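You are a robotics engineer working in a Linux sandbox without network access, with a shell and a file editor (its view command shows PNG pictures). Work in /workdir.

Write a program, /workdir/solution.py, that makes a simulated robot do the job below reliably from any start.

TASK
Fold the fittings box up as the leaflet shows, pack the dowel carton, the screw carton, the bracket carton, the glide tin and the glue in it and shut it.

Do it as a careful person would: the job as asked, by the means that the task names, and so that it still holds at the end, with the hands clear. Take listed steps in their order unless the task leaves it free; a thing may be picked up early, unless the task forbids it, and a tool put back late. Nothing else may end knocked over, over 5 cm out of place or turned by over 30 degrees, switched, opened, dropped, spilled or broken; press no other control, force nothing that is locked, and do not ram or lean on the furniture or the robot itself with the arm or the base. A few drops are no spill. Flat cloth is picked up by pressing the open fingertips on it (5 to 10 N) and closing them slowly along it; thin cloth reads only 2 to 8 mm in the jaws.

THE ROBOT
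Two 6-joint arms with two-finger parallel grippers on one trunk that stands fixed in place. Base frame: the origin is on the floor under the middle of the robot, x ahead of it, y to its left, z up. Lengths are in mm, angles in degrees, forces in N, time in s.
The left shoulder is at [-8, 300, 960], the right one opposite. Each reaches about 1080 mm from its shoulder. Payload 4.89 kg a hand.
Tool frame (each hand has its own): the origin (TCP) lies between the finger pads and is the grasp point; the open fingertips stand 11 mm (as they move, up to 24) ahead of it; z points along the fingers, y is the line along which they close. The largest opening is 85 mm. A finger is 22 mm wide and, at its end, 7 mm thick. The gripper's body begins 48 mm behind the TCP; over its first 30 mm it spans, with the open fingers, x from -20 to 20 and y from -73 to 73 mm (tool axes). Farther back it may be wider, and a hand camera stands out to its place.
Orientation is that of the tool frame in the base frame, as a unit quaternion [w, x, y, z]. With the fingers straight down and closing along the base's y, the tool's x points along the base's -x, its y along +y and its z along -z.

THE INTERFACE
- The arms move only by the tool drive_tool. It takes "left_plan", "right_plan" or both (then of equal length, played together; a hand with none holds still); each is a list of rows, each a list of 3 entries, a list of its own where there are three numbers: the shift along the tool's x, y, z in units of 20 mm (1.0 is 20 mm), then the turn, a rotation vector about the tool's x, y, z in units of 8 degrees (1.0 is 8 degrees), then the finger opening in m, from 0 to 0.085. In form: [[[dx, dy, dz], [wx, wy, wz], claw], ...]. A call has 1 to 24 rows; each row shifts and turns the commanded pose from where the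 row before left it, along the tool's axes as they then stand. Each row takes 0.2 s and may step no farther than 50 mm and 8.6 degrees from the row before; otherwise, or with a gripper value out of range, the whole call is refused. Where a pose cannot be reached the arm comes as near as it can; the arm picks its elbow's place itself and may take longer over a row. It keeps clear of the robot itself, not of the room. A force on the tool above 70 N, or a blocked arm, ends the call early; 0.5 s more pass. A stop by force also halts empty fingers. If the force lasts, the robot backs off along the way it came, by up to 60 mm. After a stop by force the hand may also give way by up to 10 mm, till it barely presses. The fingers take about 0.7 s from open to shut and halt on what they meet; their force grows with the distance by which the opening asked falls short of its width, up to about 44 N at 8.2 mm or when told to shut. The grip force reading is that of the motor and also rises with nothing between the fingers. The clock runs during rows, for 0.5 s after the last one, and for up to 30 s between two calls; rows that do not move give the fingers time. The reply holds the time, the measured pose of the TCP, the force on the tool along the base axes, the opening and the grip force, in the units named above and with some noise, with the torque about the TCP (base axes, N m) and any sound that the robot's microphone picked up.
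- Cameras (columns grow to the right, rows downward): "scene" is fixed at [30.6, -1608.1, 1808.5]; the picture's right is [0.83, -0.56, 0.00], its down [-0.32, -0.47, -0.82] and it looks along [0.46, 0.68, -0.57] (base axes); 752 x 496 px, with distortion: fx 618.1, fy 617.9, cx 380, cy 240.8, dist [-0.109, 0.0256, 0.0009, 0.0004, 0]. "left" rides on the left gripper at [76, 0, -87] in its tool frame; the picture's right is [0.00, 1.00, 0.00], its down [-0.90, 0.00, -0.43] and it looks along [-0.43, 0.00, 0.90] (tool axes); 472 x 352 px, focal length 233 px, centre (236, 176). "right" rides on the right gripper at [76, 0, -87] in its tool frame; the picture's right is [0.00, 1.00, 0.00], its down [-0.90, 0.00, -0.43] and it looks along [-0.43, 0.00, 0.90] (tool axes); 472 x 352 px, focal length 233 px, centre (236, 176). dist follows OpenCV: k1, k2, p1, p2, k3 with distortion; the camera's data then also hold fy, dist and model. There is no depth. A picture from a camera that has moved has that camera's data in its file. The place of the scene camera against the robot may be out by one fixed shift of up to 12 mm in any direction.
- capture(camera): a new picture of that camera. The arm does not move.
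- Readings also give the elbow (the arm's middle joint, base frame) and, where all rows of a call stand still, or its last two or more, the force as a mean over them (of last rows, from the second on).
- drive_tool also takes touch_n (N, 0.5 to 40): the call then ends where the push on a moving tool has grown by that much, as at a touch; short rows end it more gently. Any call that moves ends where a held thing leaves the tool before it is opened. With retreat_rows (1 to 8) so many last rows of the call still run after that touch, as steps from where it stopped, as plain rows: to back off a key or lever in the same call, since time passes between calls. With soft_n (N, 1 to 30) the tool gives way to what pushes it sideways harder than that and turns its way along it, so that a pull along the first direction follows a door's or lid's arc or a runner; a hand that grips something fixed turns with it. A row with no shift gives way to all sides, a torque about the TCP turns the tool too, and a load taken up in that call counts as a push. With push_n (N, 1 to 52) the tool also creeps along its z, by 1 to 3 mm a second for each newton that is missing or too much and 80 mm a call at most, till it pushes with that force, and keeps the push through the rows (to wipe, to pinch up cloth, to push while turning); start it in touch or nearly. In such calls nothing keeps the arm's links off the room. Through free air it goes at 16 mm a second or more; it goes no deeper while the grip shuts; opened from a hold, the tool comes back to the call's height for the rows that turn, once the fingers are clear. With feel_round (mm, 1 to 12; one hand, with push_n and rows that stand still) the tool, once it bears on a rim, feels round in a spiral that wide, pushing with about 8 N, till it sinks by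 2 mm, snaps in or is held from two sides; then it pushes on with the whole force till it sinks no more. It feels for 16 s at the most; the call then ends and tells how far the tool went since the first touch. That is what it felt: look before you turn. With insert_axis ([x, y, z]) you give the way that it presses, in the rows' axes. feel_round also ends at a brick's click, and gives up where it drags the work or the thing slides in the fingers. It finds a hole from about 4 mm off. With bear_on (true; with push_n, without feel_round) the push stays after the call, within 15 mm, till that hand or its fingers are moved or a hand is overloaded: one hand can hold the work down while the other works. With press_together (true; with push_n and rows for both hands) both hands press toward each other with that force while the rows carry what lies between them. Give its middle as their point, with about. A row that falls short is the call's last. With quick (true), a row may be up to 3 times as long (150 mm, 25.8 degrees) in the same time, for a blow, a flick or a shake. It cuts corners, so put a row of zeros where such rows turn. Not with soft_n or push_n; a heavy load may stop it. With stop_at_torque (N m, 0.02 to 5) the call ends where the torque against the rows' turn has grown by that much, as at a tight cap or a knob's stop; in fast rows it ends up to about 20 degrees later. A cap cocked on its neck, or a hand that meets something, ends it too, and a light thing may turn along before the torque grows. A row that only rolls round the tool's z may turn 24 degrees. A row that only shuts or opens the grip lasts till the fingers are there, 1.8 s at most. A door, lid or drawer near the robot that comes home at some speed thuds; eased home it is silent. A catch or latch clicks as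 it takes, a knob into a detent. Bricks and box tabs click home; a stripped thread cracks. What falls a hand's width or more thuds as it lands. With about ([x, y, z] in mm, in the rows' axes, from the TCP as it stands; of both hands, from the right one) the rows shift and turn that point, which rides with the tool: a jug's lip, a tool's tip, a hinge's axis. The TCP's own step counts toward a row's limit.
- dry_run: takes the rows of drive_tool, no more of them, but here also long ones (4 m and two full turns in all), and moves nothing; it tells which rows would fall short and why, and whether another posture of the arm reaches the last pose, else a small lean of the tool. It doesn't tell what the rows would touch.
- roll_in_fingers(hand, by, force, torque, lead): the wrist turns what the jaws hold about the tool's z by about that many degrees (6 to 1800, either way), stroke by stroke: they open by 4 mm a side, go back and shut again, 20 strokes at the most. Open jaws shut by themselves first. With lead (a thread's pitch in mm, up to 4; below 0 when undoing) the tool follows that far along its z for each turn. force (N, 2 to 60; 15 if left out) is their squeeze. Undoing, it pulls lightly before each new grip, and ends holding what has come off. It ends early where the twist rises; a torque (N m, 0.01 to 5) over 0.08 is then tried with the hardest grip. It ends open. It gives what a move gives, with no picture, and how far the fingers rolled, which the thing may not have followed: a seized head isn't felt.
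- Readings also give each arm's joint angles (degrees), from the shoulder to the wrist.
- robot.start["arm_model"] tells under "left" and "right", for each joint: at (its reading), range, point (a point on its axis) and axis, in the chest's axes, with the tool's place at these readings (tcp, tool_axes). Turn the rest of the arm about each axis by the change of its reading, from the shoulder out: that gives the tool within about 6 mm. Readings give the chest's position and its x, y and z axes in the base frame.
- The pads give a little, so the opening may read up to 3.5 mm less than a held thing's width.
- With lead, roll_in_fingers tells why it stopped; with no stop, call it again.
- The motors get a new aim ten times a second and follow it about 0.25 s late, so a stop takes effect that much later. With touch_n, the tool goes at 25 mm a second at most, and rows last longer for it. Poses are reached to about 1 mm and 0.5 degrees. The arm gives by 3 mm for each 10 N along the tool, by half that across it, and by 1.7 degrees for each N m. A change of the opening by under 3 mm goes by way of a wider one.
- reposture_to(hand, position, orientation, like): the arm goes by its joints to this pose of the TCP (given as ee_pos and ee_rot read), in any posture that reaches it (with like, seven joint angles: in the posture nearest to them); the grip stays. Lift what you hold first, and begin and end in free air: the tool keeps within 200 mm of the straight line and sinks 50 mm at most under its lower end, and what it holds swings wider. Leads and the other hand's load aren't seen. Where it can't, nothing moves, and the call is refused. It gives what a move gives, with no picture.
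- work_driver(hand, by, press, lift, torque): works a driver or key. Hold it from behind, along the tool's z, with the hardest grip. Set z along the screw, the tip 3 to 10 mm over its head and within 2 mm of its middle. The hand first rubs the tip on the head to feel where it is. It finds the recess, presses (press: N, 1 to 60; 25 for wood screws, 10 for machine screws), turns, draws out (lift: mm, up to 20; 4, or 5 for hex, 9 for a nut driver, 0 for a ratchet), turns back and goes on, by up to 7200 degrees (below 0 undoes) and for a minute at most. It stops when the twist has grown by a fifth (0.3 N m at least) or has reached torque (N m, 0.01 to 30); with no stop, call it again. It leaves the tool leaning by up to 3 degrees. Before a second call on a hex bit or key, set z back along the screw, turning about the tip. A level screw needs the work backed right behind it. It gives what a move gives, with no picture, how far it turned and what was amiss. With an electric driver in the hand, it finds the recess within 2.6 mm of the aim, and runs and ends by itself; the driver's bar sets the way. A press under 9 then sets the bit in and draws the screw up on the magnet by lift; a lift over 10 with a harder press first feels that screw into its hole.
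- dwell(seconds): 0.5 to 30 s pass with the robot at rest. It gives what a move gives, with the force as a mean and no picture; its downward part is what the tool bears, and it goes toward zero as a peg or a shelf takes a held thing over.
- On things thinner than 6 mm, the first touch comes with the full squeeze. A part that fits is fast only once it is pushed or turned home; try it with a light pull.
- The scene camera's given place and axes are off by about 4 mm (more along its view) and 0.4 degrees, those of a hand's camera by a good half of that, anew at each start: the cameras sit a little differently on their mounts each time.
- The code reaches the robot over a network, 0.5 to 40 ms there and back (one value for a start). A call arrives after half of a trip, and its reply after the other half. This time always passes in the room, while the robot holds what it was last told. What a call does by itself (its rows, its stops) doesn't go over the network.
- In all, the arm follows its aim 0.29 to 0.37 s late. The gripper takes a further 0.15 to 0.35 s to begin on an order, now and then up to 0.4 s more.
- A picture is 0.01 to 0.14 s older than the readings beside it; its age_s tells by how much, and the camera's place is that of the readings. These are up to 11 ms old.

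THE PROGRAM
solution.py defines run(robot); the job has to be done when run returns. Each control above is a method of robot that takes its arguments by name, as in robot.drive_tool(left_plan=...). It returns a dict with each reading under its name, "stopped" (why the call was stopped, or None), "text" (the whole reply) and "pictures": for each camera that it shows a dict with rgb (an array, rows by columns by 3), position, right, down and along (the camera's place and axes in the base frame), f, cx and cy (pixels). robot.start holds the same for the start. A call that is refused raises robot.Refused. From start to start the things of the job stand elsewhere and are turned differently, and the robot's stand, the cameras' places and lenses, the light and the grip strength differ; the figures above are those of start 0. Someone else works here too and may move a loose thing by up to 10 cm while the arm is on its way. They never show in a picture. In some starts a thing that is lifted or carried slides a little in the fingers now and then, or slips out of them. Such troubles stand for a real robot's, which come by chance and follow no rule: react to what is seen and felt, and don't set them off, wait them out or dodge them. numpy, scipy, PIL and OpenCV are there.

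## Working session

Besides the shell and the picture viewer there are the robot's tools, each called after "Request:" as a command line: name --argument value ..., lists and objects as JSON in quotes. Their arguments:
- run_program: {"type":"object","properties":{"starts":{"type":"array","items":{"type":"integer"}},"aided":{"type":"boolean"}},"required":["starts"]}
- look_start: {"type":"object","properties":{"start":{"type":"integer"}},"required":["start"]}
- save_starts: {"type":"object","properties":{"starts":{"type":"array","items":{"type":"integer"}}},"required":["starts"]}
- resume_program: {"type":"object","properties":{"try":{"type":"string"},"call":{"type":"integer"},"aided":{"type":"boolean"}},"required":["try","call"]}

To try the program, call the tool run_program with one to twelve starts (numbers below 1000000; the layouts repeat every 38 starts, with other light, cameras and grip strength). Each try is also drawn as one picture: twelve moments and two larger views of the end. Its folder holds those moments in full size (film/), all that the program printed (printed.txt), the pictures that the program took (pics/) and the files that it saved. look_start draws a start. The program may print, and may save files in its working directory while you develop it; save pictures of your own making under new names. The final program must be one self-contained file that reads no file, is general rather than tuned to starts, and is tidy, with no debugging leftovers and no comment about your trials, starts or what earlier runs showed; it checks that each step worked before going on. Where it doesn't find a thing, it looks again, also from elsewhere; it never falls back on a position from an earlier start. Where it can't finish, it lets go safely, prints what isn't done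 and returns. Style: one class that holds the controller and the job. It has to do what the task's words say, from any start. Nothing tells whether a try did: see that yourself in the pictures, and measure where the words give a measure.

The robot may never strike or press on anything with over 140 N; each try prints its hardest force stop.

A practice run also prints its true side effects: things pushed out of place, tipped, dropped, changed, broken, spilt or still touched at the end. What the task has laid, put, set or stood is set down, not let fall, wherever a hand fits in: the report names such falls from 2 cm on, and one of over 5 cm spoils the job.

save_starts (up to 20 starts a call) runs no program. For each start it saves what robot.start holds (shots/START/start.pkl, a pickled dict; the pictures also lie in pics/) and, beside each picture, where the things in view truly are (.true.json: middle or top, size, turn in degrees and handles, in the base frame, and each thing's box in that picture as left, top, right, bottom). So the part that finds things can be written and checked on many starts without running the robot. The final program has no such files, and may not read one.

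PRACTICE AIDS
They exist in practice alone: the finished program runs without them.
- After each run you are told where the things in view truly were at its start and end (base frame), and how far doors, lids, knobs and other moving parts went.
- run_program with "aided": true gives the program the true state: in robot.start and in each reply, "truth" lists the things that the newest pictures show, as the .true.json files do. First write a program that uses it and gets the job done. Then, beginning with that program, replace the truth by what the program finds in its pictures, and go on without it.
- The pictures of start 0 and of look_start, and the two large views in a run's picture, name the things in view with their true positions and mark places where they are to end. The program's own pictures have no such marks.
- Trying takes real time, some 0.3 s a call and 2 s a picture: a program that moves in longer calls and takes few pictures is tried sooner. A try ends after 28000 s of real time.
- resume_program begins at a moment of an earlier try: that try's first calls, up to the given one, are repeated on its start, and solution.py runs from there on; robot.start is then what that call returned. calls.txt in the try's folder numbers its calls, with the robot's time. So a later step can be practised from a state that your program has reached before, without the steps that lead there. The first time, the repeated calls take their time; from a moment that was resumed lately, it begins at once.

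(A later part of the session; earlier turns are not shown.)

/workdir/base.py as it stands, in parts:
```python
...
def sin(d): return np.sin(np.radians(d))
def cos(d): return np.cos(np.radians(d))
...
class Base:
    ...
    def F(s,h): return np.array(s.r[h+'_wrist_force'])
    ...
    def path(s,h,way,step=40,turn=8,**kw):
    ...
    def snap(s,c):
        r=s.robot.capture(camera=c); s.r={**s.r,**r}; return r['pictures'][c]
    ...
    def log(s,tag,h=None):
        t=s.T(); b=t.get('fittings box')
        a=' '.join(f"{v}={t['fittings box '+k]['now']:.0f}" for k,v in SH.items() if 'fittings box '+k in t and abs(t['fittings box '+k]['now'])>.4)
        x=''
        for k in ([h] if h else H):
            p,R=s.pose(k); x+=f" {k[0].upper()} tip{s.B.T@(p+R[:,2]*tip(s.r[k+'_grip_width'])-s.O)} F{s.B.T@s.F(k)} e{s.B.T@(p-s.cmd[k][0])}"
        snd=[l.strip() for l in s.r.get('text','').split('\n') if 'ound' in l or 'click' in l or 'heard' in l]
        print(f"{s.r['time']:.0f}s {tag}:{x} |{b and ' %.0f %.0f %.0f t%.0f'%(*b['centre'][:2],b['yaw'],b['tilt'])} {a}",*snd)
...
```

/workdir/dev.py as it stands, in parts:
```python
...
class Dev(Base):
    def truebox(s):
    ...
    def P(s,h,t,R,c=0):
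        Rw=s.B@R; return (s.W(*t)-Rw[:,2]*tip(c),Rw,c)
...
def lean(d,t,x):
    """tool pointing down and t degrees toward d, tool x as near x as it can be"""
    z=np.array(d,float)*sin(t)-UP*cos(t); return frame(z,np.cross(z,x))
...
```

Request:
resume_program --try "023_start10" --call 179 --aided true

```text
start 10: the program ran to its end; ended at 341 s after 23 calls; force stops 0; side effects: kit box is still touched; picture: runs/024_start10/film.png
truly, at the start (base frame, mm): fittings box middle [769.0, -367.0, 741.0], turned 175.0 degrees; dowel carton middle [642.0, -113.0, 753.0], turned 96.0 degrees; fittings box inside top [769.0, -368.0, 743.0], turned 175.0 degrees; screw carton middle [662.0, -17.0, 752.0], turned 71.0 degrees; bracket carton middle [939.0, -176.0, 754.0], turned 30.0 degrees; glide tin middle [781.0, -107.0, 751.0], turned 172.0 degrees; glue middle [837.0, -16.0, 750.0], turned -42.0 degrees; fittings box right side middle [642.0, -356.0, 741.0], turned to 0.0 degrees (shut 90.0, open 0.0); fittings box right back ear middle [632.0, -471.0, 741.0], turned to 0.0 degrees (shut 90.0, open 0.0); fittings box right front ear middle [653.0, -238.0, 741.0], turned to -0.0 degrees (shut 90.0, open 0.0); fittings box right lid wing middle [632.0, -587.0, 741.0], turned to 0.0 degrees (shut 90.0, open 0.0); fittings box back wall middle [758.0, -483.0, 741.0], turned to -0.0 degrees (shut 90.0, open 0.0); fittings box front wall middle [779.0, -250.0, 741.0], turned to -0.0 degrees (shut 90.0, open 0.0); fittings box wall top middle [781.0, -222.0, 741.0], turned to -0.0 degrees (shut 90.0, open 0.0); fittings box inner wall middle [784.0, -194.0, 741.0], turned to -0.0 degrees (shut 90.0, open 0.0); fittings box lid middle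 [749.0, -594.0, 741.0], turned to 0.0 degrees (shut 90.0, open 0.0)
truly, at the end (base frame, mm): fittings box middle [762.0, -155.0, 741.0], turned -178.0 degrees; dowel carton middle [662.0, -1001.0, 753.0], turned 46.0 degrees; fittings box inside top [762.0, -157.0, 743.0], turned -178.0 degrees; screw carton middle [752.0, -960.0, 752.0], turned -38.0 degrees; bracket carton middle [829.0, -899.0, 754.0], turned -32.0 degrees; glide tin middle [663.0, -773.0, 751.0], turned 136.0 degrees; glue middle [752.0, -852.0, 750.0], turned -32.0 degrees; fittings box inner wall middle [759.0, -58.0, 798.0], turned to 49.2 degrees (shut 90.0, open 0.0); fittings box back wall middle [765.0, -272.0, 742.0], turned to 0.4 degrees (shut 90.0, open 0.0); fittings box wall top middle [759.0, -34.0, 785.0], turned to 53.5 degrees (shut 90.0, open 0.0); fittings box right back ear middle [686.0, -254.0, 770.0], turned to 73.4 degrees (shut 90.0, open 0.0); fittings box left back ear middle [844.0, -250.0, 770.0], turned to 73.1 degrees (shut 90.0, open 0.0); fittings box front wall middle [759.0, -49.0, 761.0], turned to 52.3 degrees (shut 90.0, open 0.0); fittings box right side middle [657.0, -158.0, 766.0], turned to 81.7 degrees (shut 90.0, open 0.0); fittings box left side middle [868.0, -153.0, 766.0], turned to 81.2 degrees (shut 90.0, open 0.0); fittings box right front ear middle [683.0, -65.0, 770.0], turned to 81.1 degrees (shut 90.0, open 0.0)
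truly, parts that move: fittings box right side turns from 90 (shut) to 0 (open) degrees: 0 at the start, 0 to 138.3 on the way, 81.7 at the end; fittings box right back ear turns from 90 (shut) to 0 (open) degrees: 0 at the start, -7.6 to 141.9 on the way, 73.4 at the end; fittings box right front ear turns from 90 (shut) to 0 (open) degrees: -0 at the start, -7.6 to 143.1 on the way, 81.1 at the end; fittings box right lid wing turns from 90 (shut) to 0 (open) degrees: 0 at the start, 0 to 0 on the way, 0 at the end; fittings box back wall turns from 90 (shut) to 0 (open) degrees: -0 at the start, -0 to 1.6 on the way, 0.4 at the end; fittings box front wall turns from 90 (shut) to 0 (open) degrees: -0 at the start, -0.1 to 94.5 on the way, 52.3 at the end; fittings box wall top turns from 90 (shut) to 0 (open) degrees: -0 at the start, -0 to 97.2 on the way, 53.5 at the end; fittings box inner wall turns from 90 (shut) to 0 (open) degrees: -0 at the start, -1.9 to 97.9 on the way, 49.2 at the end
box [ 762.4 -155.2  740. ] 181.58 9
317s (-140, 64, 30, 0)0.0: L tip[   0.3 -139.2   65. ] F[ 0.2 -1.   0.4] e[0.2 0.8 1. ] | 762 -155 -178 t0 Rs=79 Rfe=79 Lfe=79 Rbe=73 Lbe=73 fw=53 wt=19 iw=3
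319s (-100, 66, 20, 0)0.0: L tip[   0.  -101.    67.4] F[-0.7 -1.4  2. ] e[-0.  -1.1  1.4] | 762 -155 -178 t0 Rs=77 Rfe=87 Lfe=87 Rbe=73 Lbe=73 fw=81 wt=23 iw=4
321s (-80, 70, 10, 0)0.0: L tip[  0.  -80.9  72.2] F[-1.  -1.8  0.2] e[ 0.1 -0.8  2.3] | 762 -155 -178 t0 Rs=77 Rfe=97 Lfe=97 Rbe=73 Lbe=73 fw=92 wt=28 iw=6
323s (-58, 72, 0, 0)0.0: L tip[ -0.8 -58.5  74.6] F[-0.4 -3.3  2.2] e[-0.7 -0.4  2.6] | 762 -155 -178 t0 Rs=77 Rfe=110 Lfe=110 Rbe=73 Lbe=73 fw=94 wt=42 iw=12
324s (-58, 59, 0, 0)0.0: L tip[ -0.4 -55.1  64.9] F[0.9 1.5 7.2] e[-0.3  2.8  5.9] | 762 -155 -178 t0 Rs=79 Rfe=111 Lfe=111 Rbe=73 Lbe=73 fw=94 wt=54 iw=16
326s (-100, 59, 0, 42)42.6: L tip[ -0.6 -78.1  64.6] F[ 0.6 -0.5  5.6] e[-0.5  0.8  5.5] | 762 -155 -178 t0 Rs=80 Rfe=110 Lfe=110 Rbe=73 Lbe=73 fw=93 wt=55 iw=15
327s (-98, 48, 0, 42)43.5: L tip[ -0.5 -73.9  56.6] F[ 0.9  2.3 13.4] e[-0.5  2.8  8.4] | 762 -155 -178 t0 Rs=82 Rfe=112 Lfe=112 Rbe=73 Lbe=73 fw=92 wt=59 iw=23
329s (-94, 40, 0, 40)41.2: L tip[ -0.5 -71.9  50. ] F[ 1.6  0.3 15.6] e[-0.4  1.9  9.8] | 762 -155 -178 t0 Rs=87 Rfe=108 Lfe=109 Rbe=73 Lbe=73 fw=91 wt=68 iw=26
STOP stopped in row 4 (left hand): the held thing left the tool; the commanded p
332s (-94, 30, 0, 38)38.7: L tip[ -0.  -74.1  29.8] F[-1.3  0.   4. ] e[-0.1  1.1 -0.2] | 762 -155 -178 t0 Rs=89 Rfe=90 Lfe=91 Rbe=73 Lbe=73 fw=89 wt=86 iw=42
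334s (-94, 22, 0, 34)34.0: L tip[  0.3 -76.8  21.3] F[-1.3  2.   3. ] e[ 0.2  0.2 -0.7] | 762 -155 -178 t0 Rs=90 Rfe=90 Lfe=90 Rbe=73 Lbe=73 fw=89 wt=96 iw=43
335s (-94, 18, 0, 28)29.0: L tip[  0.7 -78.7  17.7] F[-0.2  2.   3.2] e[ 0.6  1.3 -0.4] | 762 -155 -178 t0 Rs=90 Rfe=90 Lfe=90 Rbe=73 Lbe=73 fw=89 wt=97 iw=52
336s (-94, 18, 0, 20)22.0: L tip[  0.8 -82.4  17. ] F[-1.8  3.1  1.7] e[ 0.7  1.5 -1. ] | 762 -155 -178 t0 Rs=90 Rfe=90 Lfe=90 Rbe=73 Lbe=73 fw=89 wt=96 iw=63
338s (-94, 18, 0, 14)18.8: L tip[  0.6 -83.7  17.2] F[0.5 4.7 1.1] e[ 0.6  3.1 -0.9] | 762 -155 -178 t0 Rs=90 Rfe=90 Lfe=90 Rbe=73 Lbe=73 fw=89 wt=86 iw=78
339s (-92, 18, 0, 6)14.2: L tip[  0.6 -86.1  18.1] F[-0.8  6.5  3.1] e[0.5 2.7 0.2] | 762 -155 -178 t0 Rs=88 Rfe=90 Lfe=90 Rbe=73 Lbe=73 fw=89 wt=74 iw=98
341s off: L tip[  0.2 -77.9  98.3] F[0.6 0.3 0.6] e[ 0.1  2.2 -1.7] | 762 -155 -178 t0 Rs=82 Ls=81 Lfe=81 Rbe=73 Lbe=73 fw=52 wt=54 iw=49
```

```bash
cd /workdir; tail -9 runs/024_start10/calls.txt | tr '\n' ';'
cat > solution.py <<'E'
import sys,os
sys.path.insert(0,'/workdir')
from dev import *
def run(robot):
    b=Dev(robot); W=b.W; D=b.D; b.claw={'left':20,'right':0}
    b.snap('right'); b.snap('left'); b.snap('scene'); b.truebox(); h='left'
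    def G(l): return lean([0,1,0],l,[1,0,0])
    def U(y,z,l,w): return b.P(h,(0,y+w/2*cos(l),z+w/2*sin(l)),G(l),w)
    for w in [[(-94,8,0,24)],[(-93,6,0,16)],[(-92,6,0,10)],[(-90,6,0,5)],[(-88,6,0,0)],[(-92,6,0,0)],[(-88,6,0,0)]]:
        b.path(h,[U(*q) for q in w]+[U(*w[-1])]*3,step=8); b.log(str(w[-1])+str(b.r['left_grip_width'])+' g%.0f'%b.r['left_grasp_force'],h)
        if b.F(h)[2]>55: break
    print(b.r['text']); print(b.r.keys())
    b.snap(h)
    b.path(h,[U(-102,8,0,30)]*3+[U(-102,100,0,30)]); b.snap(h); b.log('off',h)
E
```

```text
194 332.4 s drive_tool;195 333.6 s drive_tool;196 334.8 s drive_tool;197 336.0 s drive_tool;198 337.9 s drive_tool;199 339.1 s drive_tool;200 339.1 s capture;201 340.9 s drive_tool;202 340.9 s capture;
```

Request:
resume_program --try "024_start10" --call 197 --aided true

```text
start 10: the program ran to its end; ended at 351 s after 14 calls; force stops 0; side effects: kit box is still touched; picture: runs/025_start10/film.png
truly, at the start (base frame, mm): fittings box middle [769.0, -367.0, 741.0], turned 175.0 degrees; dowel carton middle [642.0, -113.0, 753.0], turned 96.0 degrees; fittings box inside top [769.0, -368.0, 743.0], turned 175.0 degrees; screw carton middle [662.0, -17.0, 752.0], turned 71.0 degrees; bracket carton middle [939.0, -176.0, 754.0], turned 30.0 degrees; glide tin middle [781.0, -107.0, 751.0], turned 172.0 degrees; glue middle [837.0, -16.0, 750.0], turned -42.0 degrees; fittings box right side middle [642.0, -356.0, 741.0], turned to 0.0 degrees (shut 90.0, open 0.0); fittings box right back ear middle [632.0, -471.0, 741.0], turned to 0.0 degrees (shut 90.0, open 0.0); fittings box right front ear middle [653.0, -238.0, 741.0], turned to -0.0 degrees (shut 90.0, open 0.0); fittings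 box right lid wing middle [632.0, -587.0, 741.0], turned to 0.0 degrees (shut 90.0, open 0.0); fittings box back wall middle [758.0, -483.0, 741.0], turned to -0.0 degrees (shut 90.0, open 0.0); fittings box front wall middle [779.0, -250.0, 741.0], turned to -0.0 degrees (shut 90.0, open 0.0); fittings box wall top middle [781.0, -222.0, 741.0], turned to -0.0 degrees (shut 90.0, open 0.0); fittings box inner wall middle [784.0, -194.0, 741.0], turned to -0.0 degrees (shut 90.0, open 0.0); fittings box lid middle [749.0, -594.0, 741.0], turned to 0.0 degrees (shut 90.0, open 0.0)
truly, at the end (base frame, mm): fittings box middle [762.0, -155.0, 741.0], turned -178.0 degrees; dowel carton middle [662.0, -1001.0, 753.0], turned 46.0 degrees; fittings box inside top [762.0, -157.0, 743.0], turned -178.0 degrees; screw carton middle [752.0, -960.0, 752.0], turned -38.0 degrees; bracket carton middle [829.0, -899.0, 754.0], turned -32.0 degrees; glide tin middle [663.0, -773.0, 751.0], turned 136.0 degrees; glue middle [752.0, -852.0, 750.0], turned -32.0 degrees; fittings box wall top middle [760.0, -67.0, 792.0], turned to 80.7 degrees (shut 90.0, open 0.0); fittings box back wall middle [765.0, -272.0, 742.0], turned to 0.4 degrees (shut 90.0, open 0.0); fittings box right back ear middle [690.0, -254.0, 767.0], turned to 73.4 degrees (shut 90.0, open 0.0); fittings box left back ear middle [840.0, -250.0, 767.0], turned to 73.1 degrees (shut 90.0, open 0.0); fittings box inner wall middle [760.0, -71.0, 768.0], turned to 98.4 degrees (shut 90.0, open 0.0); fittings box front wall middle [759.0, -64.0, 767.0], turned to 89.5 degrees (shut 90.0, open 0.0); fittings box right side middle [660.0, -158.0, 767.0], turned to 88.7 degrees (shut 90.0, open 0.0); fittings box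 left side middle [864.0, -153.0, 767.0], turned to 88.7 degrees (shut 90.0, open 0.0); fittings box lid middle [769.0, -384.0, 742.0], turned to -0.4 degrees (shut 90.0, open 0.0)
truly, parts that move: fittings box right side turns from 90 (shut) to 0 (open) degrees: 0 at the start, 0 to 90 on the way, 88.7 at the end; fittings box right back ear turns from 90 (shut) to 0 (open) degrees: 0 at the start, 0 to 73.4 on the way, 73.4 at the end; fittings box right front ear turns from 90 (shut) to 0 (open) degrees: -0 at the start, -0 to 111.9 on the way, 89.5 at the end; fittings box right lid wing turns from 90 (shut) to 0 (open) degrees: 0 at the start, 0 to 0 on the way, 0 at the end; fittings box back wall turns from 90 (shut) to 0 (open) degrees: -0 at the start, -0 to 0.4 on the way, 0.4 at the end; fittings box front wall turns from 90 (shut) to 0 (open) degrees: -0 at the start, -0 to 94.5 on the way, 89.5 at the end; fittings box wall top turns from 90 (shut) to 0 (open) degrees: -0 at the start, -0 to 97.2 on the way, 80.7 at the end; fittings box inner wall turns from 90 (shut) to 0 (open) degrees: -0 at the start, -0 to 100.2 on the way, 98.4 at the end
, 16)19.3 g16: L tip[  0.1 -83.9  10. ] F[0.  1.9 8.4] e[0.  0.9 3.9] | 762 -155 -178 t0 Rs=89 Ls=89 Rbe=73 Lbe=73 fw=89 wt=81 iw=86
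STOP stopped in row 4 (left hand): the held thing left the tool; the commanded p
343s (-92, 6, 0, 10)10.5 g1: L tip[  0.1 -87.9   5.1] F[-0.6 -1.7 -1. ] e[ 0.1 -0.8 -0.9] | 762 -155 -178 t0 Rs=89 Ls=89 Rbe=73 Lbe=73 fw=90 wt=80 iw=99
345s (-90, 6, 0, 5)8.9 g19: L tip[ -0.  -88.3   5.6] F[-0.7 -3.   0.2] e[-0.  -0.8 -0.3] | 762 -155 -178 t0 Rs=89 Ls=89 Rbe=73 Lbe=73 fw=90 wt=81 iw=100 heard: click, click
346s (-88, 6, 0, 0)8.9 g36: L tip[ -0.1 -88.3   5.6] F[-1.2 -2.3  0.4] e[-0.  -0.3 -0.1] | 762 -155 -178 t0 Rs=89 Ls=89 Rbe=73 Lbe=73 fw=90 wt=81 iw=100
348s (-92, 6, 0, 0)8.9 g36: L tip[  0.  -88.4   5.6] F[-5.   8.4 -0.1] e[ 0.2  3.5 -0.1] | 762 -155 -178 t0 Rs=89 Ls=89 Rbe=73 Lbe=73 fw=90 wt=81 iw=100
349s (-88, 6, 0, 0)8.9 g36: L tip[  0.1 -88.5   5.6] F[-4.3  1.5 -0.4] e[ 0.3 -0.5 -0.1] | 762 -155 -178 t0 Rs=89 Ls=89 Rbe=73 Lbe=73 fw=90 wt=81 iw=100
time: 349.2
left_ee_pos: [759.8, -67.0, 770.1]
left_ee_rot: [0.003, -0.014, 1.0, 0.0]
left_wrist_force: [4.3, -1.4, -0.4]
left_mean force: [2.49, -0.38, 0.13]
left_torque: [-0.09, 0.1, 0.0]
left_grip_width: 8.9
left_grasp_force: 35.5
left_joint angles: [25.8, 62.6, 0.0, 49.0, 111.8, 90.1, 27.4]
left_elbow: [397.8, 250.6, 1158.5]
right_ee_pos: [763.2, -200.8, 768.3]
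right_ee_rot: [-0.144, 0.706, -0.68, -0.134]
right_wrist_force: [1.3, 1.6, 45.9]
right_mean force: [0.09, 1.3, 46.11]
right_still pressing with: 45
right_torque: [-0.01, 0.0, -0.01]
right_grip_width: 0.0
right_grasp_force: 25.5
right_joint angles: [-0.7, 46.6, 0.0, 85.1, 131.8, 67.3, -92.8]
right_elbow: [369.8, -416.9, 1251.4]
left joints allow a turn about the tool's z of: [200.0, -140.0]
chest position: [-0.9, 0.4, 959.9]
chest axes: [[1.0, 0.0, 0.0011], [0.0, 1.0, -0.0003], [-0.0011, 0.0003, 1.0]]
dict_keys(['stopped', 'text', 'time', 'left_ee_pos', 'left_ee_rot', 'left_wrist_force', 'left_mean force', 'left_torque', 'left_grip_width', 'left_grasp_force', 'left_joint angles', 'left_elbow', 'right_ee_pos', 'right_ee_rot', 'right_wrist_force', 'right_mean force', 'right_still pressing with', 'right_torque', 'right_grip_width', 'right_grasp_force', 'right_joint angles', 'right_elbow', "left joints allow a turn about the tool's z of", 'chest position', 'chest axes', 'truth', 'pictures'])
351s off: L tip[  1.3 -87.7  99.2] F[0.2 0.1 0.5] e[ 1.2 -0.6 -0.8] | 762 -155 -178 t0 Rs=89 Ls=89 Rbe=73 Lbe=73 fw=90 wt=81 iw=98
```

```bash
cd /workdir; ls; ls runs; cat base.py; cat dev.py
```

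```text
__pycache__
base.py
dev.py
geo.py
kin.py
pics
runs
shots
solution.py
start0
v
003_start0
004_start10
005_start10
006_start10
007_start10
008_start10
009_start10
010_start10
011_start10
012_start10
013_start10
014_start10
015_start10
016_start10
017_start10
018_start10
019_start10
020_start10
021_start10
022_start10
023_start10
024_start10
025_start10
import numpy as np, cv2
from scipy.spatial.transform import Rotation as Rot
np.set_printoptions(precision=1,suppress=True,linewidth=200)
def unit(v):
    v=np.asarray(v,float); return v/np.linalg.norm(v)
def frame(z,y):
    z=unit(z); y=np.asarray(y,float); y=unit(y-z*(y@z)); return np.column_stack([np.cross(y,z),y,z])
def rot(axis,deg): return Rot.from_rotvec(unit(axis)*np.radians(deg)).as_matrix()
def sin(d): return np.sin(np.radians(d))
def cos(d): return np.cos(np.radians(d))
def tip(w): return 11+np.sqrt(57.5**2-(w/2-5.7)**2)-44
H=('left','right')
SH={'right side':'Rs','left side':'Ls','right front ear':'Rfe','left front ear':'Lfe','right back ear':'Rbe','left back ear':'Lbe','front wall':'fw','wall top':'wt','inner wall':'iw','back wall':'bw','lid':'lid','lid flap':'flap','right lid wing':'Rw','left lid wing':'Lw'}
class Base:
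    def __init__(s,robot):
        s.robot=robot; s.r=robot.start
        s.cmd={h:s.pose(h) for h in H}
        s.claw={h:min(85,s.r[h+'_grip_width']) for h in H}
    def pose(s,h):
        q=s.r[h+'_ee_rot']
        return np.array(s.r[h+'_ee_pos'],float),Rot.from_quat([q[1],q[2],q[3],q[0]]).as_matrix()
    def F(s,h): return np.array(s.r[h+'_wrist_force'])
    def rows(s,h,way,step=40,turn=8):
        p,R=s.cmd[h]; out=[]; s.trace=[]
        for w in way:
            p1=np.asarray(w[0],float); R1=w[1] if len(w)>1 and w[1] is not None else R
            if len(w)>2 and w[2] is not None: s.claw[h]=w[2]
            rv=Rot.from_matrix(R.T@R1).as_rotvec()
            n=int(max(1,np.ceil(np.linalg.norm(p1-p)/step),np.ceil(np.degrees(np.linalg.norm(rv))/turn)))
            d=(p1-p)/n
            for i in range(n):
                out.append([(R.T@d/20).tolist(),(np.degrees(rv)/n/8).tolist(),s.claw[h]/1000])
                R=R@Rot.from_rotvec(rv/n).as_matrix(); s.trace.append((p+d*(i+1),R,s.claw[h]))
            p=p1
        s.cmd[h]=(p,R)
        return out
    def path(s,h,way,step=40,turn=8,**kw):
        rows=s.rows(h,way,step,turn); end=s.cmd[h]
        for i in range(0,len(rows),24):
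            s.r=s.robot.drive_tool(**{h+'_plan':rows[i:i+24]},**kw)
            if not s.r['stopped'] and np.linalg.norm(s.F(h))<8 and 'push_n' not in kw and i+24>=len(rows) and np.linalg.norm(s.pose(h)[0]-end[0])>7:
                print('SHORT',[l for l in s.r['text'].split('\n') if not l.startswith(('left_','right_','time','chest'))]); s.cmd[h]=s.pose(h)
            if s.r['stopped']:
                if 'as much as was asked' not in s.r['stopped']: print('STOP',s.r['stopped'][:75])
                s.cmd[h]=s.pose(h)
                if 'held thing left' in s.r['stopped'] and not getattr(s,'carry',False):
                    k=int(s.r['stopped'].split('row ')[1].split()[0])+i-1
                    return s.path(h,s.trace[k:],step,turn,**kw)
                break
        return s.r
    def go(s,h,p,R=None,c=None,**kw): return s.path(h,[(p,R,c)],**kw)
    def by(s,h,d,**kw): return s.go(h,s.cmd[h][0]+d,**kw)
    def snap(s,c):
        r=s.robot.capture(camera=c); s.r={**s.r,**r}; return r['pictures'][c]
    def look(s,h,eye,target,right):
        a=unit(np.array(target,float)-eye); y=np.array(right,float); y=unit(y-a*(a@y)); d=np.cross(a,y)
        C=np.column_stack([y,d,a]); T=np.column_stack([[0,1,0],[-.903,0,-.4296],[-.4296,0,.903]])
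        R=Rot.from_matrix(C@T.T).as_matrix()
        s.go(h,np.array(eye)-R@[76,0,-87],R)
        return s.snap(h)
    def T(s): return {t['name']:t for t in s.r.get('truth',[])}
    def truebox(s):
        b=s.T()['fittings box']; s.O=np.array([*b['centre'][:2],740.]); s.B=rot([0,0,1],b['yaw'])
    def W(s,*p): return s.O+s.B@np.array(p,float)
    def D(s,*d): return s.B@np.array(d,float)
    def log(s,tag,h=None):
        t=s.T(); b=t.get('fittings box')
        a=' '.join(f"{v}={t['fittings box '+k]['now']:.0f}" for k,v in SH.items() if 'fittings box '+k in t and abs(t['fittings box '+k]['now'])>.4)
        x=''
        for k in ([h] if h else H):
            p,R=s.pose(k); x+=f" {k[0].upper()} tip{s.B.T@(p+R[:,2]*tip(s.r[k+'_grip_width'])-s.O)} F{s.B.T@s.F(k)} e{s.B.T@(p-s.cmd[k][0])}"
        snd=[l.strip() for l in s.r.get('text','').split('\n') if 'ound' in l or 'click' in l or 'heard' in l]
        print(f"{s.r['time']:.0f}s {tag}:{x} |{b and ' %.0f %.0f %.0f t%.0f'%(*b['centre'][:2],b['yaw'],b['tilt'])} {a}",*snd)
    def fine(s,h,p,R=None,c=None,tol=.4,**kw):
        R=s.cmd[h][1] if R is None else R
        s.go(h,p,R,c,**kw)
        for i in range(3):
            if s.r['stopped'] or np.linalg.norm(s.pose(h)[0]-p)<tol: break
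            s.cmd[h]=s.pose(h); s.go(h,p,R)
    def feel(s,h,way,**kw):
        return s.path(h,list(way)+[(way[-1][0],)]*3,**kw)
    def hold(s,h,p,R,n=45):
        p=p-R[:,2]*24
        s.go(h,p+[0,0,100],R,0); s.fine(h,p+[0,0,12]); s.go(h,p+[0,0,-5],touch_n=4)
        s.path(h,[(s.cmd[h][0],)]*4,push_n=n,bear_on=True,insert_axis=(R.T@[0,0,-1]).tolist())
from base import *
# name: parent, pivot(x,y), axis, centre
PAN={'Rs':(None,(101.5,0),(0,-1),(126.7,0)),'Ls':(None,(-101.5,0),(0,1),(-126.7,0)),
 'Rfe':('Rs',(127.2,-88.1),(-1,0),None),'Lfe':('Ls',(-127.2,-88.1),(-1,0),None),'Rbe':('Rs',(127.2,88.2),(1,0),None),'Lbe':('Ls',(-127.2,88.2),(1,0),None),
 'fw':(None,(0,-91.5),(-1,0),None),'wt':('fw',(0,-141.5),(-1,0),None),'iw':('wt',(0,-148.3),(-1,0),None),
 'bw':(None,(0,91.5),(1,0),None),'lid':('bw',(0,141.5),(1,0),None),'flap':('lid',(0,314.5),(1,0),None),
 'Rw':('lid',(97.2,228),(0,-1),None),'Lw':('lid',(-97.2,228),(0,1),None)}
def panel(n,ang):
    if n is None: return np.eye(3),np.zeros(3)
    par,pv,ax,_=PAN[n]; R,t=panel(par,ang); pv=np.array([*pv,1.5]); Ri=rot([*ax,0],ang.get(n,0))
    return R@Ri,t+R@(pv-Ri@pv)
ITEMS=['dowel carton','screw carton','bracket carton','glide tin','glue']
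BASE={'left':np.array([60,420.]),'right':np.array([60,-420.])}
UP=np.array([0,0,1.])
class Dev(Base):
    def truebox(s):
        t=s.T(); ang={v:t['fittings box '+k]['now'] for k,v in SH.items() if 'fittings box '+k in t}
        A=[[0,0]];Bw=[t['fittings box']['centre'][:2]]
        for k,v in SH.items():
            if v in ang:
                par=PAN[v][0]; ok=True
                while par: ok&=(par in ang or getattr(s,'flat',False)); par=PAN[par][0]
                if not ok: continue
                R,tt=panel(PAN[v][0],ang); A.append((R@[*PAN[v][1],1.5]+tt)[:2]); Bw.append(t['fittings box '+k]['pivot'][:2])
        A=np.array(A)@[1,1j]; Bw=np.array(Bw)@[1,1j]
        yaw=np.angle(((Bw-Bw.mean())*np.conj(A-A.mean())).sum()) if len(A)>3 else np.radians(t['fittings box']['yaw'])
        o=Bw.mean()-A.mean()*np.exp(1j*yaw)
        s.O=np.array([o.real,o.imag,740.]); s.B=rot([0,0,1],np.degrees(yaw)); s.yaw=np.degrees(yaw)%360
        print('box',s.O,round(s.yaw,2),len(A))
    def grasp_frame(s,h,p,dirs):
        u=p[:2]-BASE[h]; d=np.linalg.norm(u); u=np.r_[u/d,0]
        a=max([np.array([cos(y+k),sin(y+k),0]) for y in dirs for k in (0,180)],key=lambda a:a@u)
        t=np.clip((d-880)/3.6/max(a@u,.5),0,45)
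        return frame(a*sin(t)-UP*cos(t),np.cross(UP,a)),np.degrees(np.arctan2(a[1],a[0])),t
    def move_item(s,it,to,yaw=None,z=0):
        h='right'; p=np.array(it['centre'],float); n=it['name']
        dirs=[it['yaw']]+([it['yaw']+90] if 'carton' in n else [it['yaw']+k for k in range(20,180,20)] if 'tin' in n else [])
        R,a,t=s.grasp_frame(h,p,dirs)
        w=it['size'][1] if abs(cos(a-it['yaw']))>.7 else it['size'][0]
        if n=='glue': p=p-12*np.array([cos(it['yaw']),sin(it['yaw']),0])*0
        g=np.array([p[0],p[1],740+4+11*sin(t)])-R[:,2]*tip(w)+UP*0+np.r_[R[:2,2],0]*10
        s.path(h,[(np.r_[s.cmd[h][0][:2],850],),(g+UP*60,R,min(85,w+24)),(g,)],step=45)
        s.go(h,g,c=0); print(n,w,s.r['right_grip_width'],round(t))
        u=np.array(to)-BASE[h]; a2=np.degrees(np.arctan2(u[1],u[0])) if yaw is None else yaw
        Q=rot(UP,a2-a); g2=np.r_[to,p[2]+z]+Q@(g-p)
        s.path(h,[(g+UP*(40+z),)],step=20); s.r=s.robot.dwell(seconds=2); print(' weight',s.F(h))
        s.path(h,[(g2+UP*40,Q@R),(g2+UP*10,),(g2+UP*4,),(g2+UP*1,)],step=45)
        s.path(h,[(g2+UP*1,None,min(85,w+20)),(g2+UP*60,)],step=30)
    # box-frame helpers
    def P(s,h,t,R,c=0):
        Rw=s.B@R; return (s.W(*t)-Rw[:,2]*tip(c),Rw,c)
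    def tipb(s,h):
        p,R=s.pose(h); return s.B.T@(p+R[:,2]*tip(s.r[h+'_grip_width'])-s.O)
    def Fb(s,h): return s.B.T@s.F(h)
    def run(s,h,pts,R,c=0,**kw): return s.path(h,[s.P(h,t,R,c) for t in pts],**kw)
    def rise(s,h,z=110):
        p=s.cmd[h][0].copy(); p[2]=max(p[2],764+z); s.go(h,p); s.cmd[h]=s.pose(h)
    def holdb(s,h,x,y,R,n=45):
        low=11*abs(R[2,0])+7.5*abs(R[2,1])
        s.rise(h); s.run(h,[(x,y,110)],R); s.fine(h,*s.P(h,(x,y,9+low),R)); s.by(h,-UP*12,touch_n=3); s.press(h,n)
    def press(s,h,n):
        s.path(h,[(s.cmd[h][0],)]*5,push_n=n,bear_on=True,insert_axis=(s.cmd[h][1].T@-UP).tolist())
        f=s.F(h)*[1,1,0]
        if np.linalg.norm(f)>4:
            s.path(h,[(s.cmd[h][0]+f/3.2,)]*4,push_n=n,bear_on=True,insert_axis=(s.cmd[h][1].T@-UP).tolist()); print('null',f,s.F(h))
    def edge(s,h,o,n=13):
        s.by(h,s.B@-o*14,touch_n=4); t=s.tipb(h); more=0
        for k in range(4):
            f=s.Fb(h)@o
            if f>n-3: break
            d=min(3.5,(n-f)/3.6); more+=d; s.by(h,s.B@-o*d)
        s.log(f'pressed {more:.1f}',h)
        return t,more
    def raise_(s,h,p0,o,L,R,a1,half=11,shift=(0,0,0)):
        p0=np.array(p0,float); o=np.array(o,float)
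        s.fine(h,*s.P(h,p0+o*(L+half+5)+UP*5,R)); s.by(h,-UP*9,touch_n=2); s.by(h,UP*.2)
        t,more=s.edge(h,o); L1=(t-p0)@o-half; z=t[2]
        s.run(h,[p0+o*(half+(L1-more)*cos(a))+UP*(z+(L1-more)*sin(a)) for a in np.arange(4,33,4)],R,step=6); s.log('lifted',h)
        p0=p0+shift
        s.run(h,[p0-shift+o*(L1+half+5)+UP*14,p0+o*(L1+half+5)+UP*(z+2)],R,step=15)
        t,more=s.edge(h,o,9); p0=p0+o*((t-p0)@o-half-L*cos(7)); pts=[]
        for a in np.r_[np.arange(14,a1,8),a1]:
            if a<=90: r=L*cos(a)+1.5*sin(a)-more*max(0,1-a/90); zz=max(t[2],min(t[2]+L*(sin(a)-sin(7)),z+L*sin(a)-5-4*a/90))
            else: r=(L-9)*cos(a)+1.5*sin(a); zz=z+1.5+(L-9)*sin(a)-1.5*cos(a)
            pts.append(p0+o*(r+half)+UP*zz)
        s.run(h,pts+[pts[-1]]*2,R,step=9); s.log(f'swept {a1} {p0}',h)
        return pts
    def lift(s,h,p0,o,L,R,top=28,half=11,n=13):
        p0=np.array(p0,float); o=np.array(o,float)
        s.fine(h,*s.P(h,p0+o*(L+half+5)+UP*5,R)); s.by(h,-UP*9,touch_n=2); s.by(h,UP*.2)
        s.by(h,s.B@-o*12,touch_n=5); s.log('edge',h)
        t=s.tipb(h); L1=(t-p0)@o-half; z=t[2]; more=0
        for k in range(4):
            f=s.Fb(h)@o
            if f>n-3: break
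            d=min(2.5,(n-f)/5); more+=d; s.by(h,s.B@-o*d)
        s.log(f'pressed {more:.1f}',h)
        s.run(h,[p0+o*(half+(L1-more)*cos(a))+UP*(z+(L1-more)*sin(a)) for a in np.arange(0,top+1,4)],R,step=5); s.log('lifted',h)
        s.run(h,[p0+o*(L1+half+6)+UP*(L*sin(top)*.6),p0+o*(L1+half+6)+UP*2],R,step=10)
        return L1
    def sweep(s,h,p0,o,L,R,a0,a1,half=11):
        p0=np.array(p0,float); o=np.array(o,float); pts=[]
        for a in np.r_[np.arange(a0,a1,7),a1]:
            if a<=90: r=L*cos(a)+1.5*sin(a)-1; z=max(1.5,L*sin(a)-9)
            else: r=(L-9)*cos(a)+1.5*sin(a); z=1.5+(L-9)*sin(a)-1.5*cos(a)
            pts.append(p0+o*(r+half)+UP*z)
        s.run(h,pts+[pts[-1]]*2,R,step=9); s.log(f'swept {a1}',h)
        return pts
    def ear(s,h,sx,sy,R,side=68,a1=155,r=38):
        u=np.array([cos(side)*sx,0,sin(side)]); n=np.array([-sin(side)*sx,0,cos(side)]); e=np.array([0,sy,0.])
        pv=np.array([101.5*sx,88.2*sy,1.5])+u*26; pts=[]
        for a in np.r_[np.arange(-20,a1,12),a1]:
            d=e*cos(a)+n*sin(a); m=e*sin(a)-n*cos(a); mh=unit(m*[1,1,0])
            q=pv+d*r+mh*(1.5+11*abs(mh@R[:,0])+7.5*abs(mh@R[:,1])); q[2]=20+max(0,d[2]*r); pts.append(q)
        s.run(h,[np.r_[pts[0][:2],75],pts[0]],R)
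        s.run(h,pts+[pts[-1]]*2,R,step=10); s.log(f'ear {sx} {sy}',h)
        back=pts[::-1][1:7]
        s.run(h,back+[np.r_[back[-1][:2],75]],R,step=15); s.log('off',h)
def lean(d,t,x):
    """tool pointing down and t degrees toward d, tool x as near x as it can be"""
    z=np.array(d,float)*sin(t)-UP*cos(t); return frame(z,np.cross(z,x))
def sheet(run,names=None,out='/workdir/v/a.png',cols=3,gain=1.5,last=None,scale=1):
    import glob
    f=sorted(glob.glob(f'/workdir/runs/{run}*/pics/*.png'))
    f=[x for x in f if names is None or any(n in x.split('/')[-1] for n in names)]
    if last: f=f[-last:]
    im=[]
    for x in f:
        a=cv2.resize(cv2.imread(x),(int(472*scale),int(352*scale))); a=np.clip(a*gain,0,255).astype(np.uint8); cv2.putText(a,x.split('/')[-1][:-4],(5,15),0,.5,(0,255,255)); im.append(a)
    im+=[im[0]*0]*(-len(im)%cols)
    cv2.imwrite(out,np.vstack([np.hstack(im[i:i+cols]) for i in range(0,len(im),cols)]))
```

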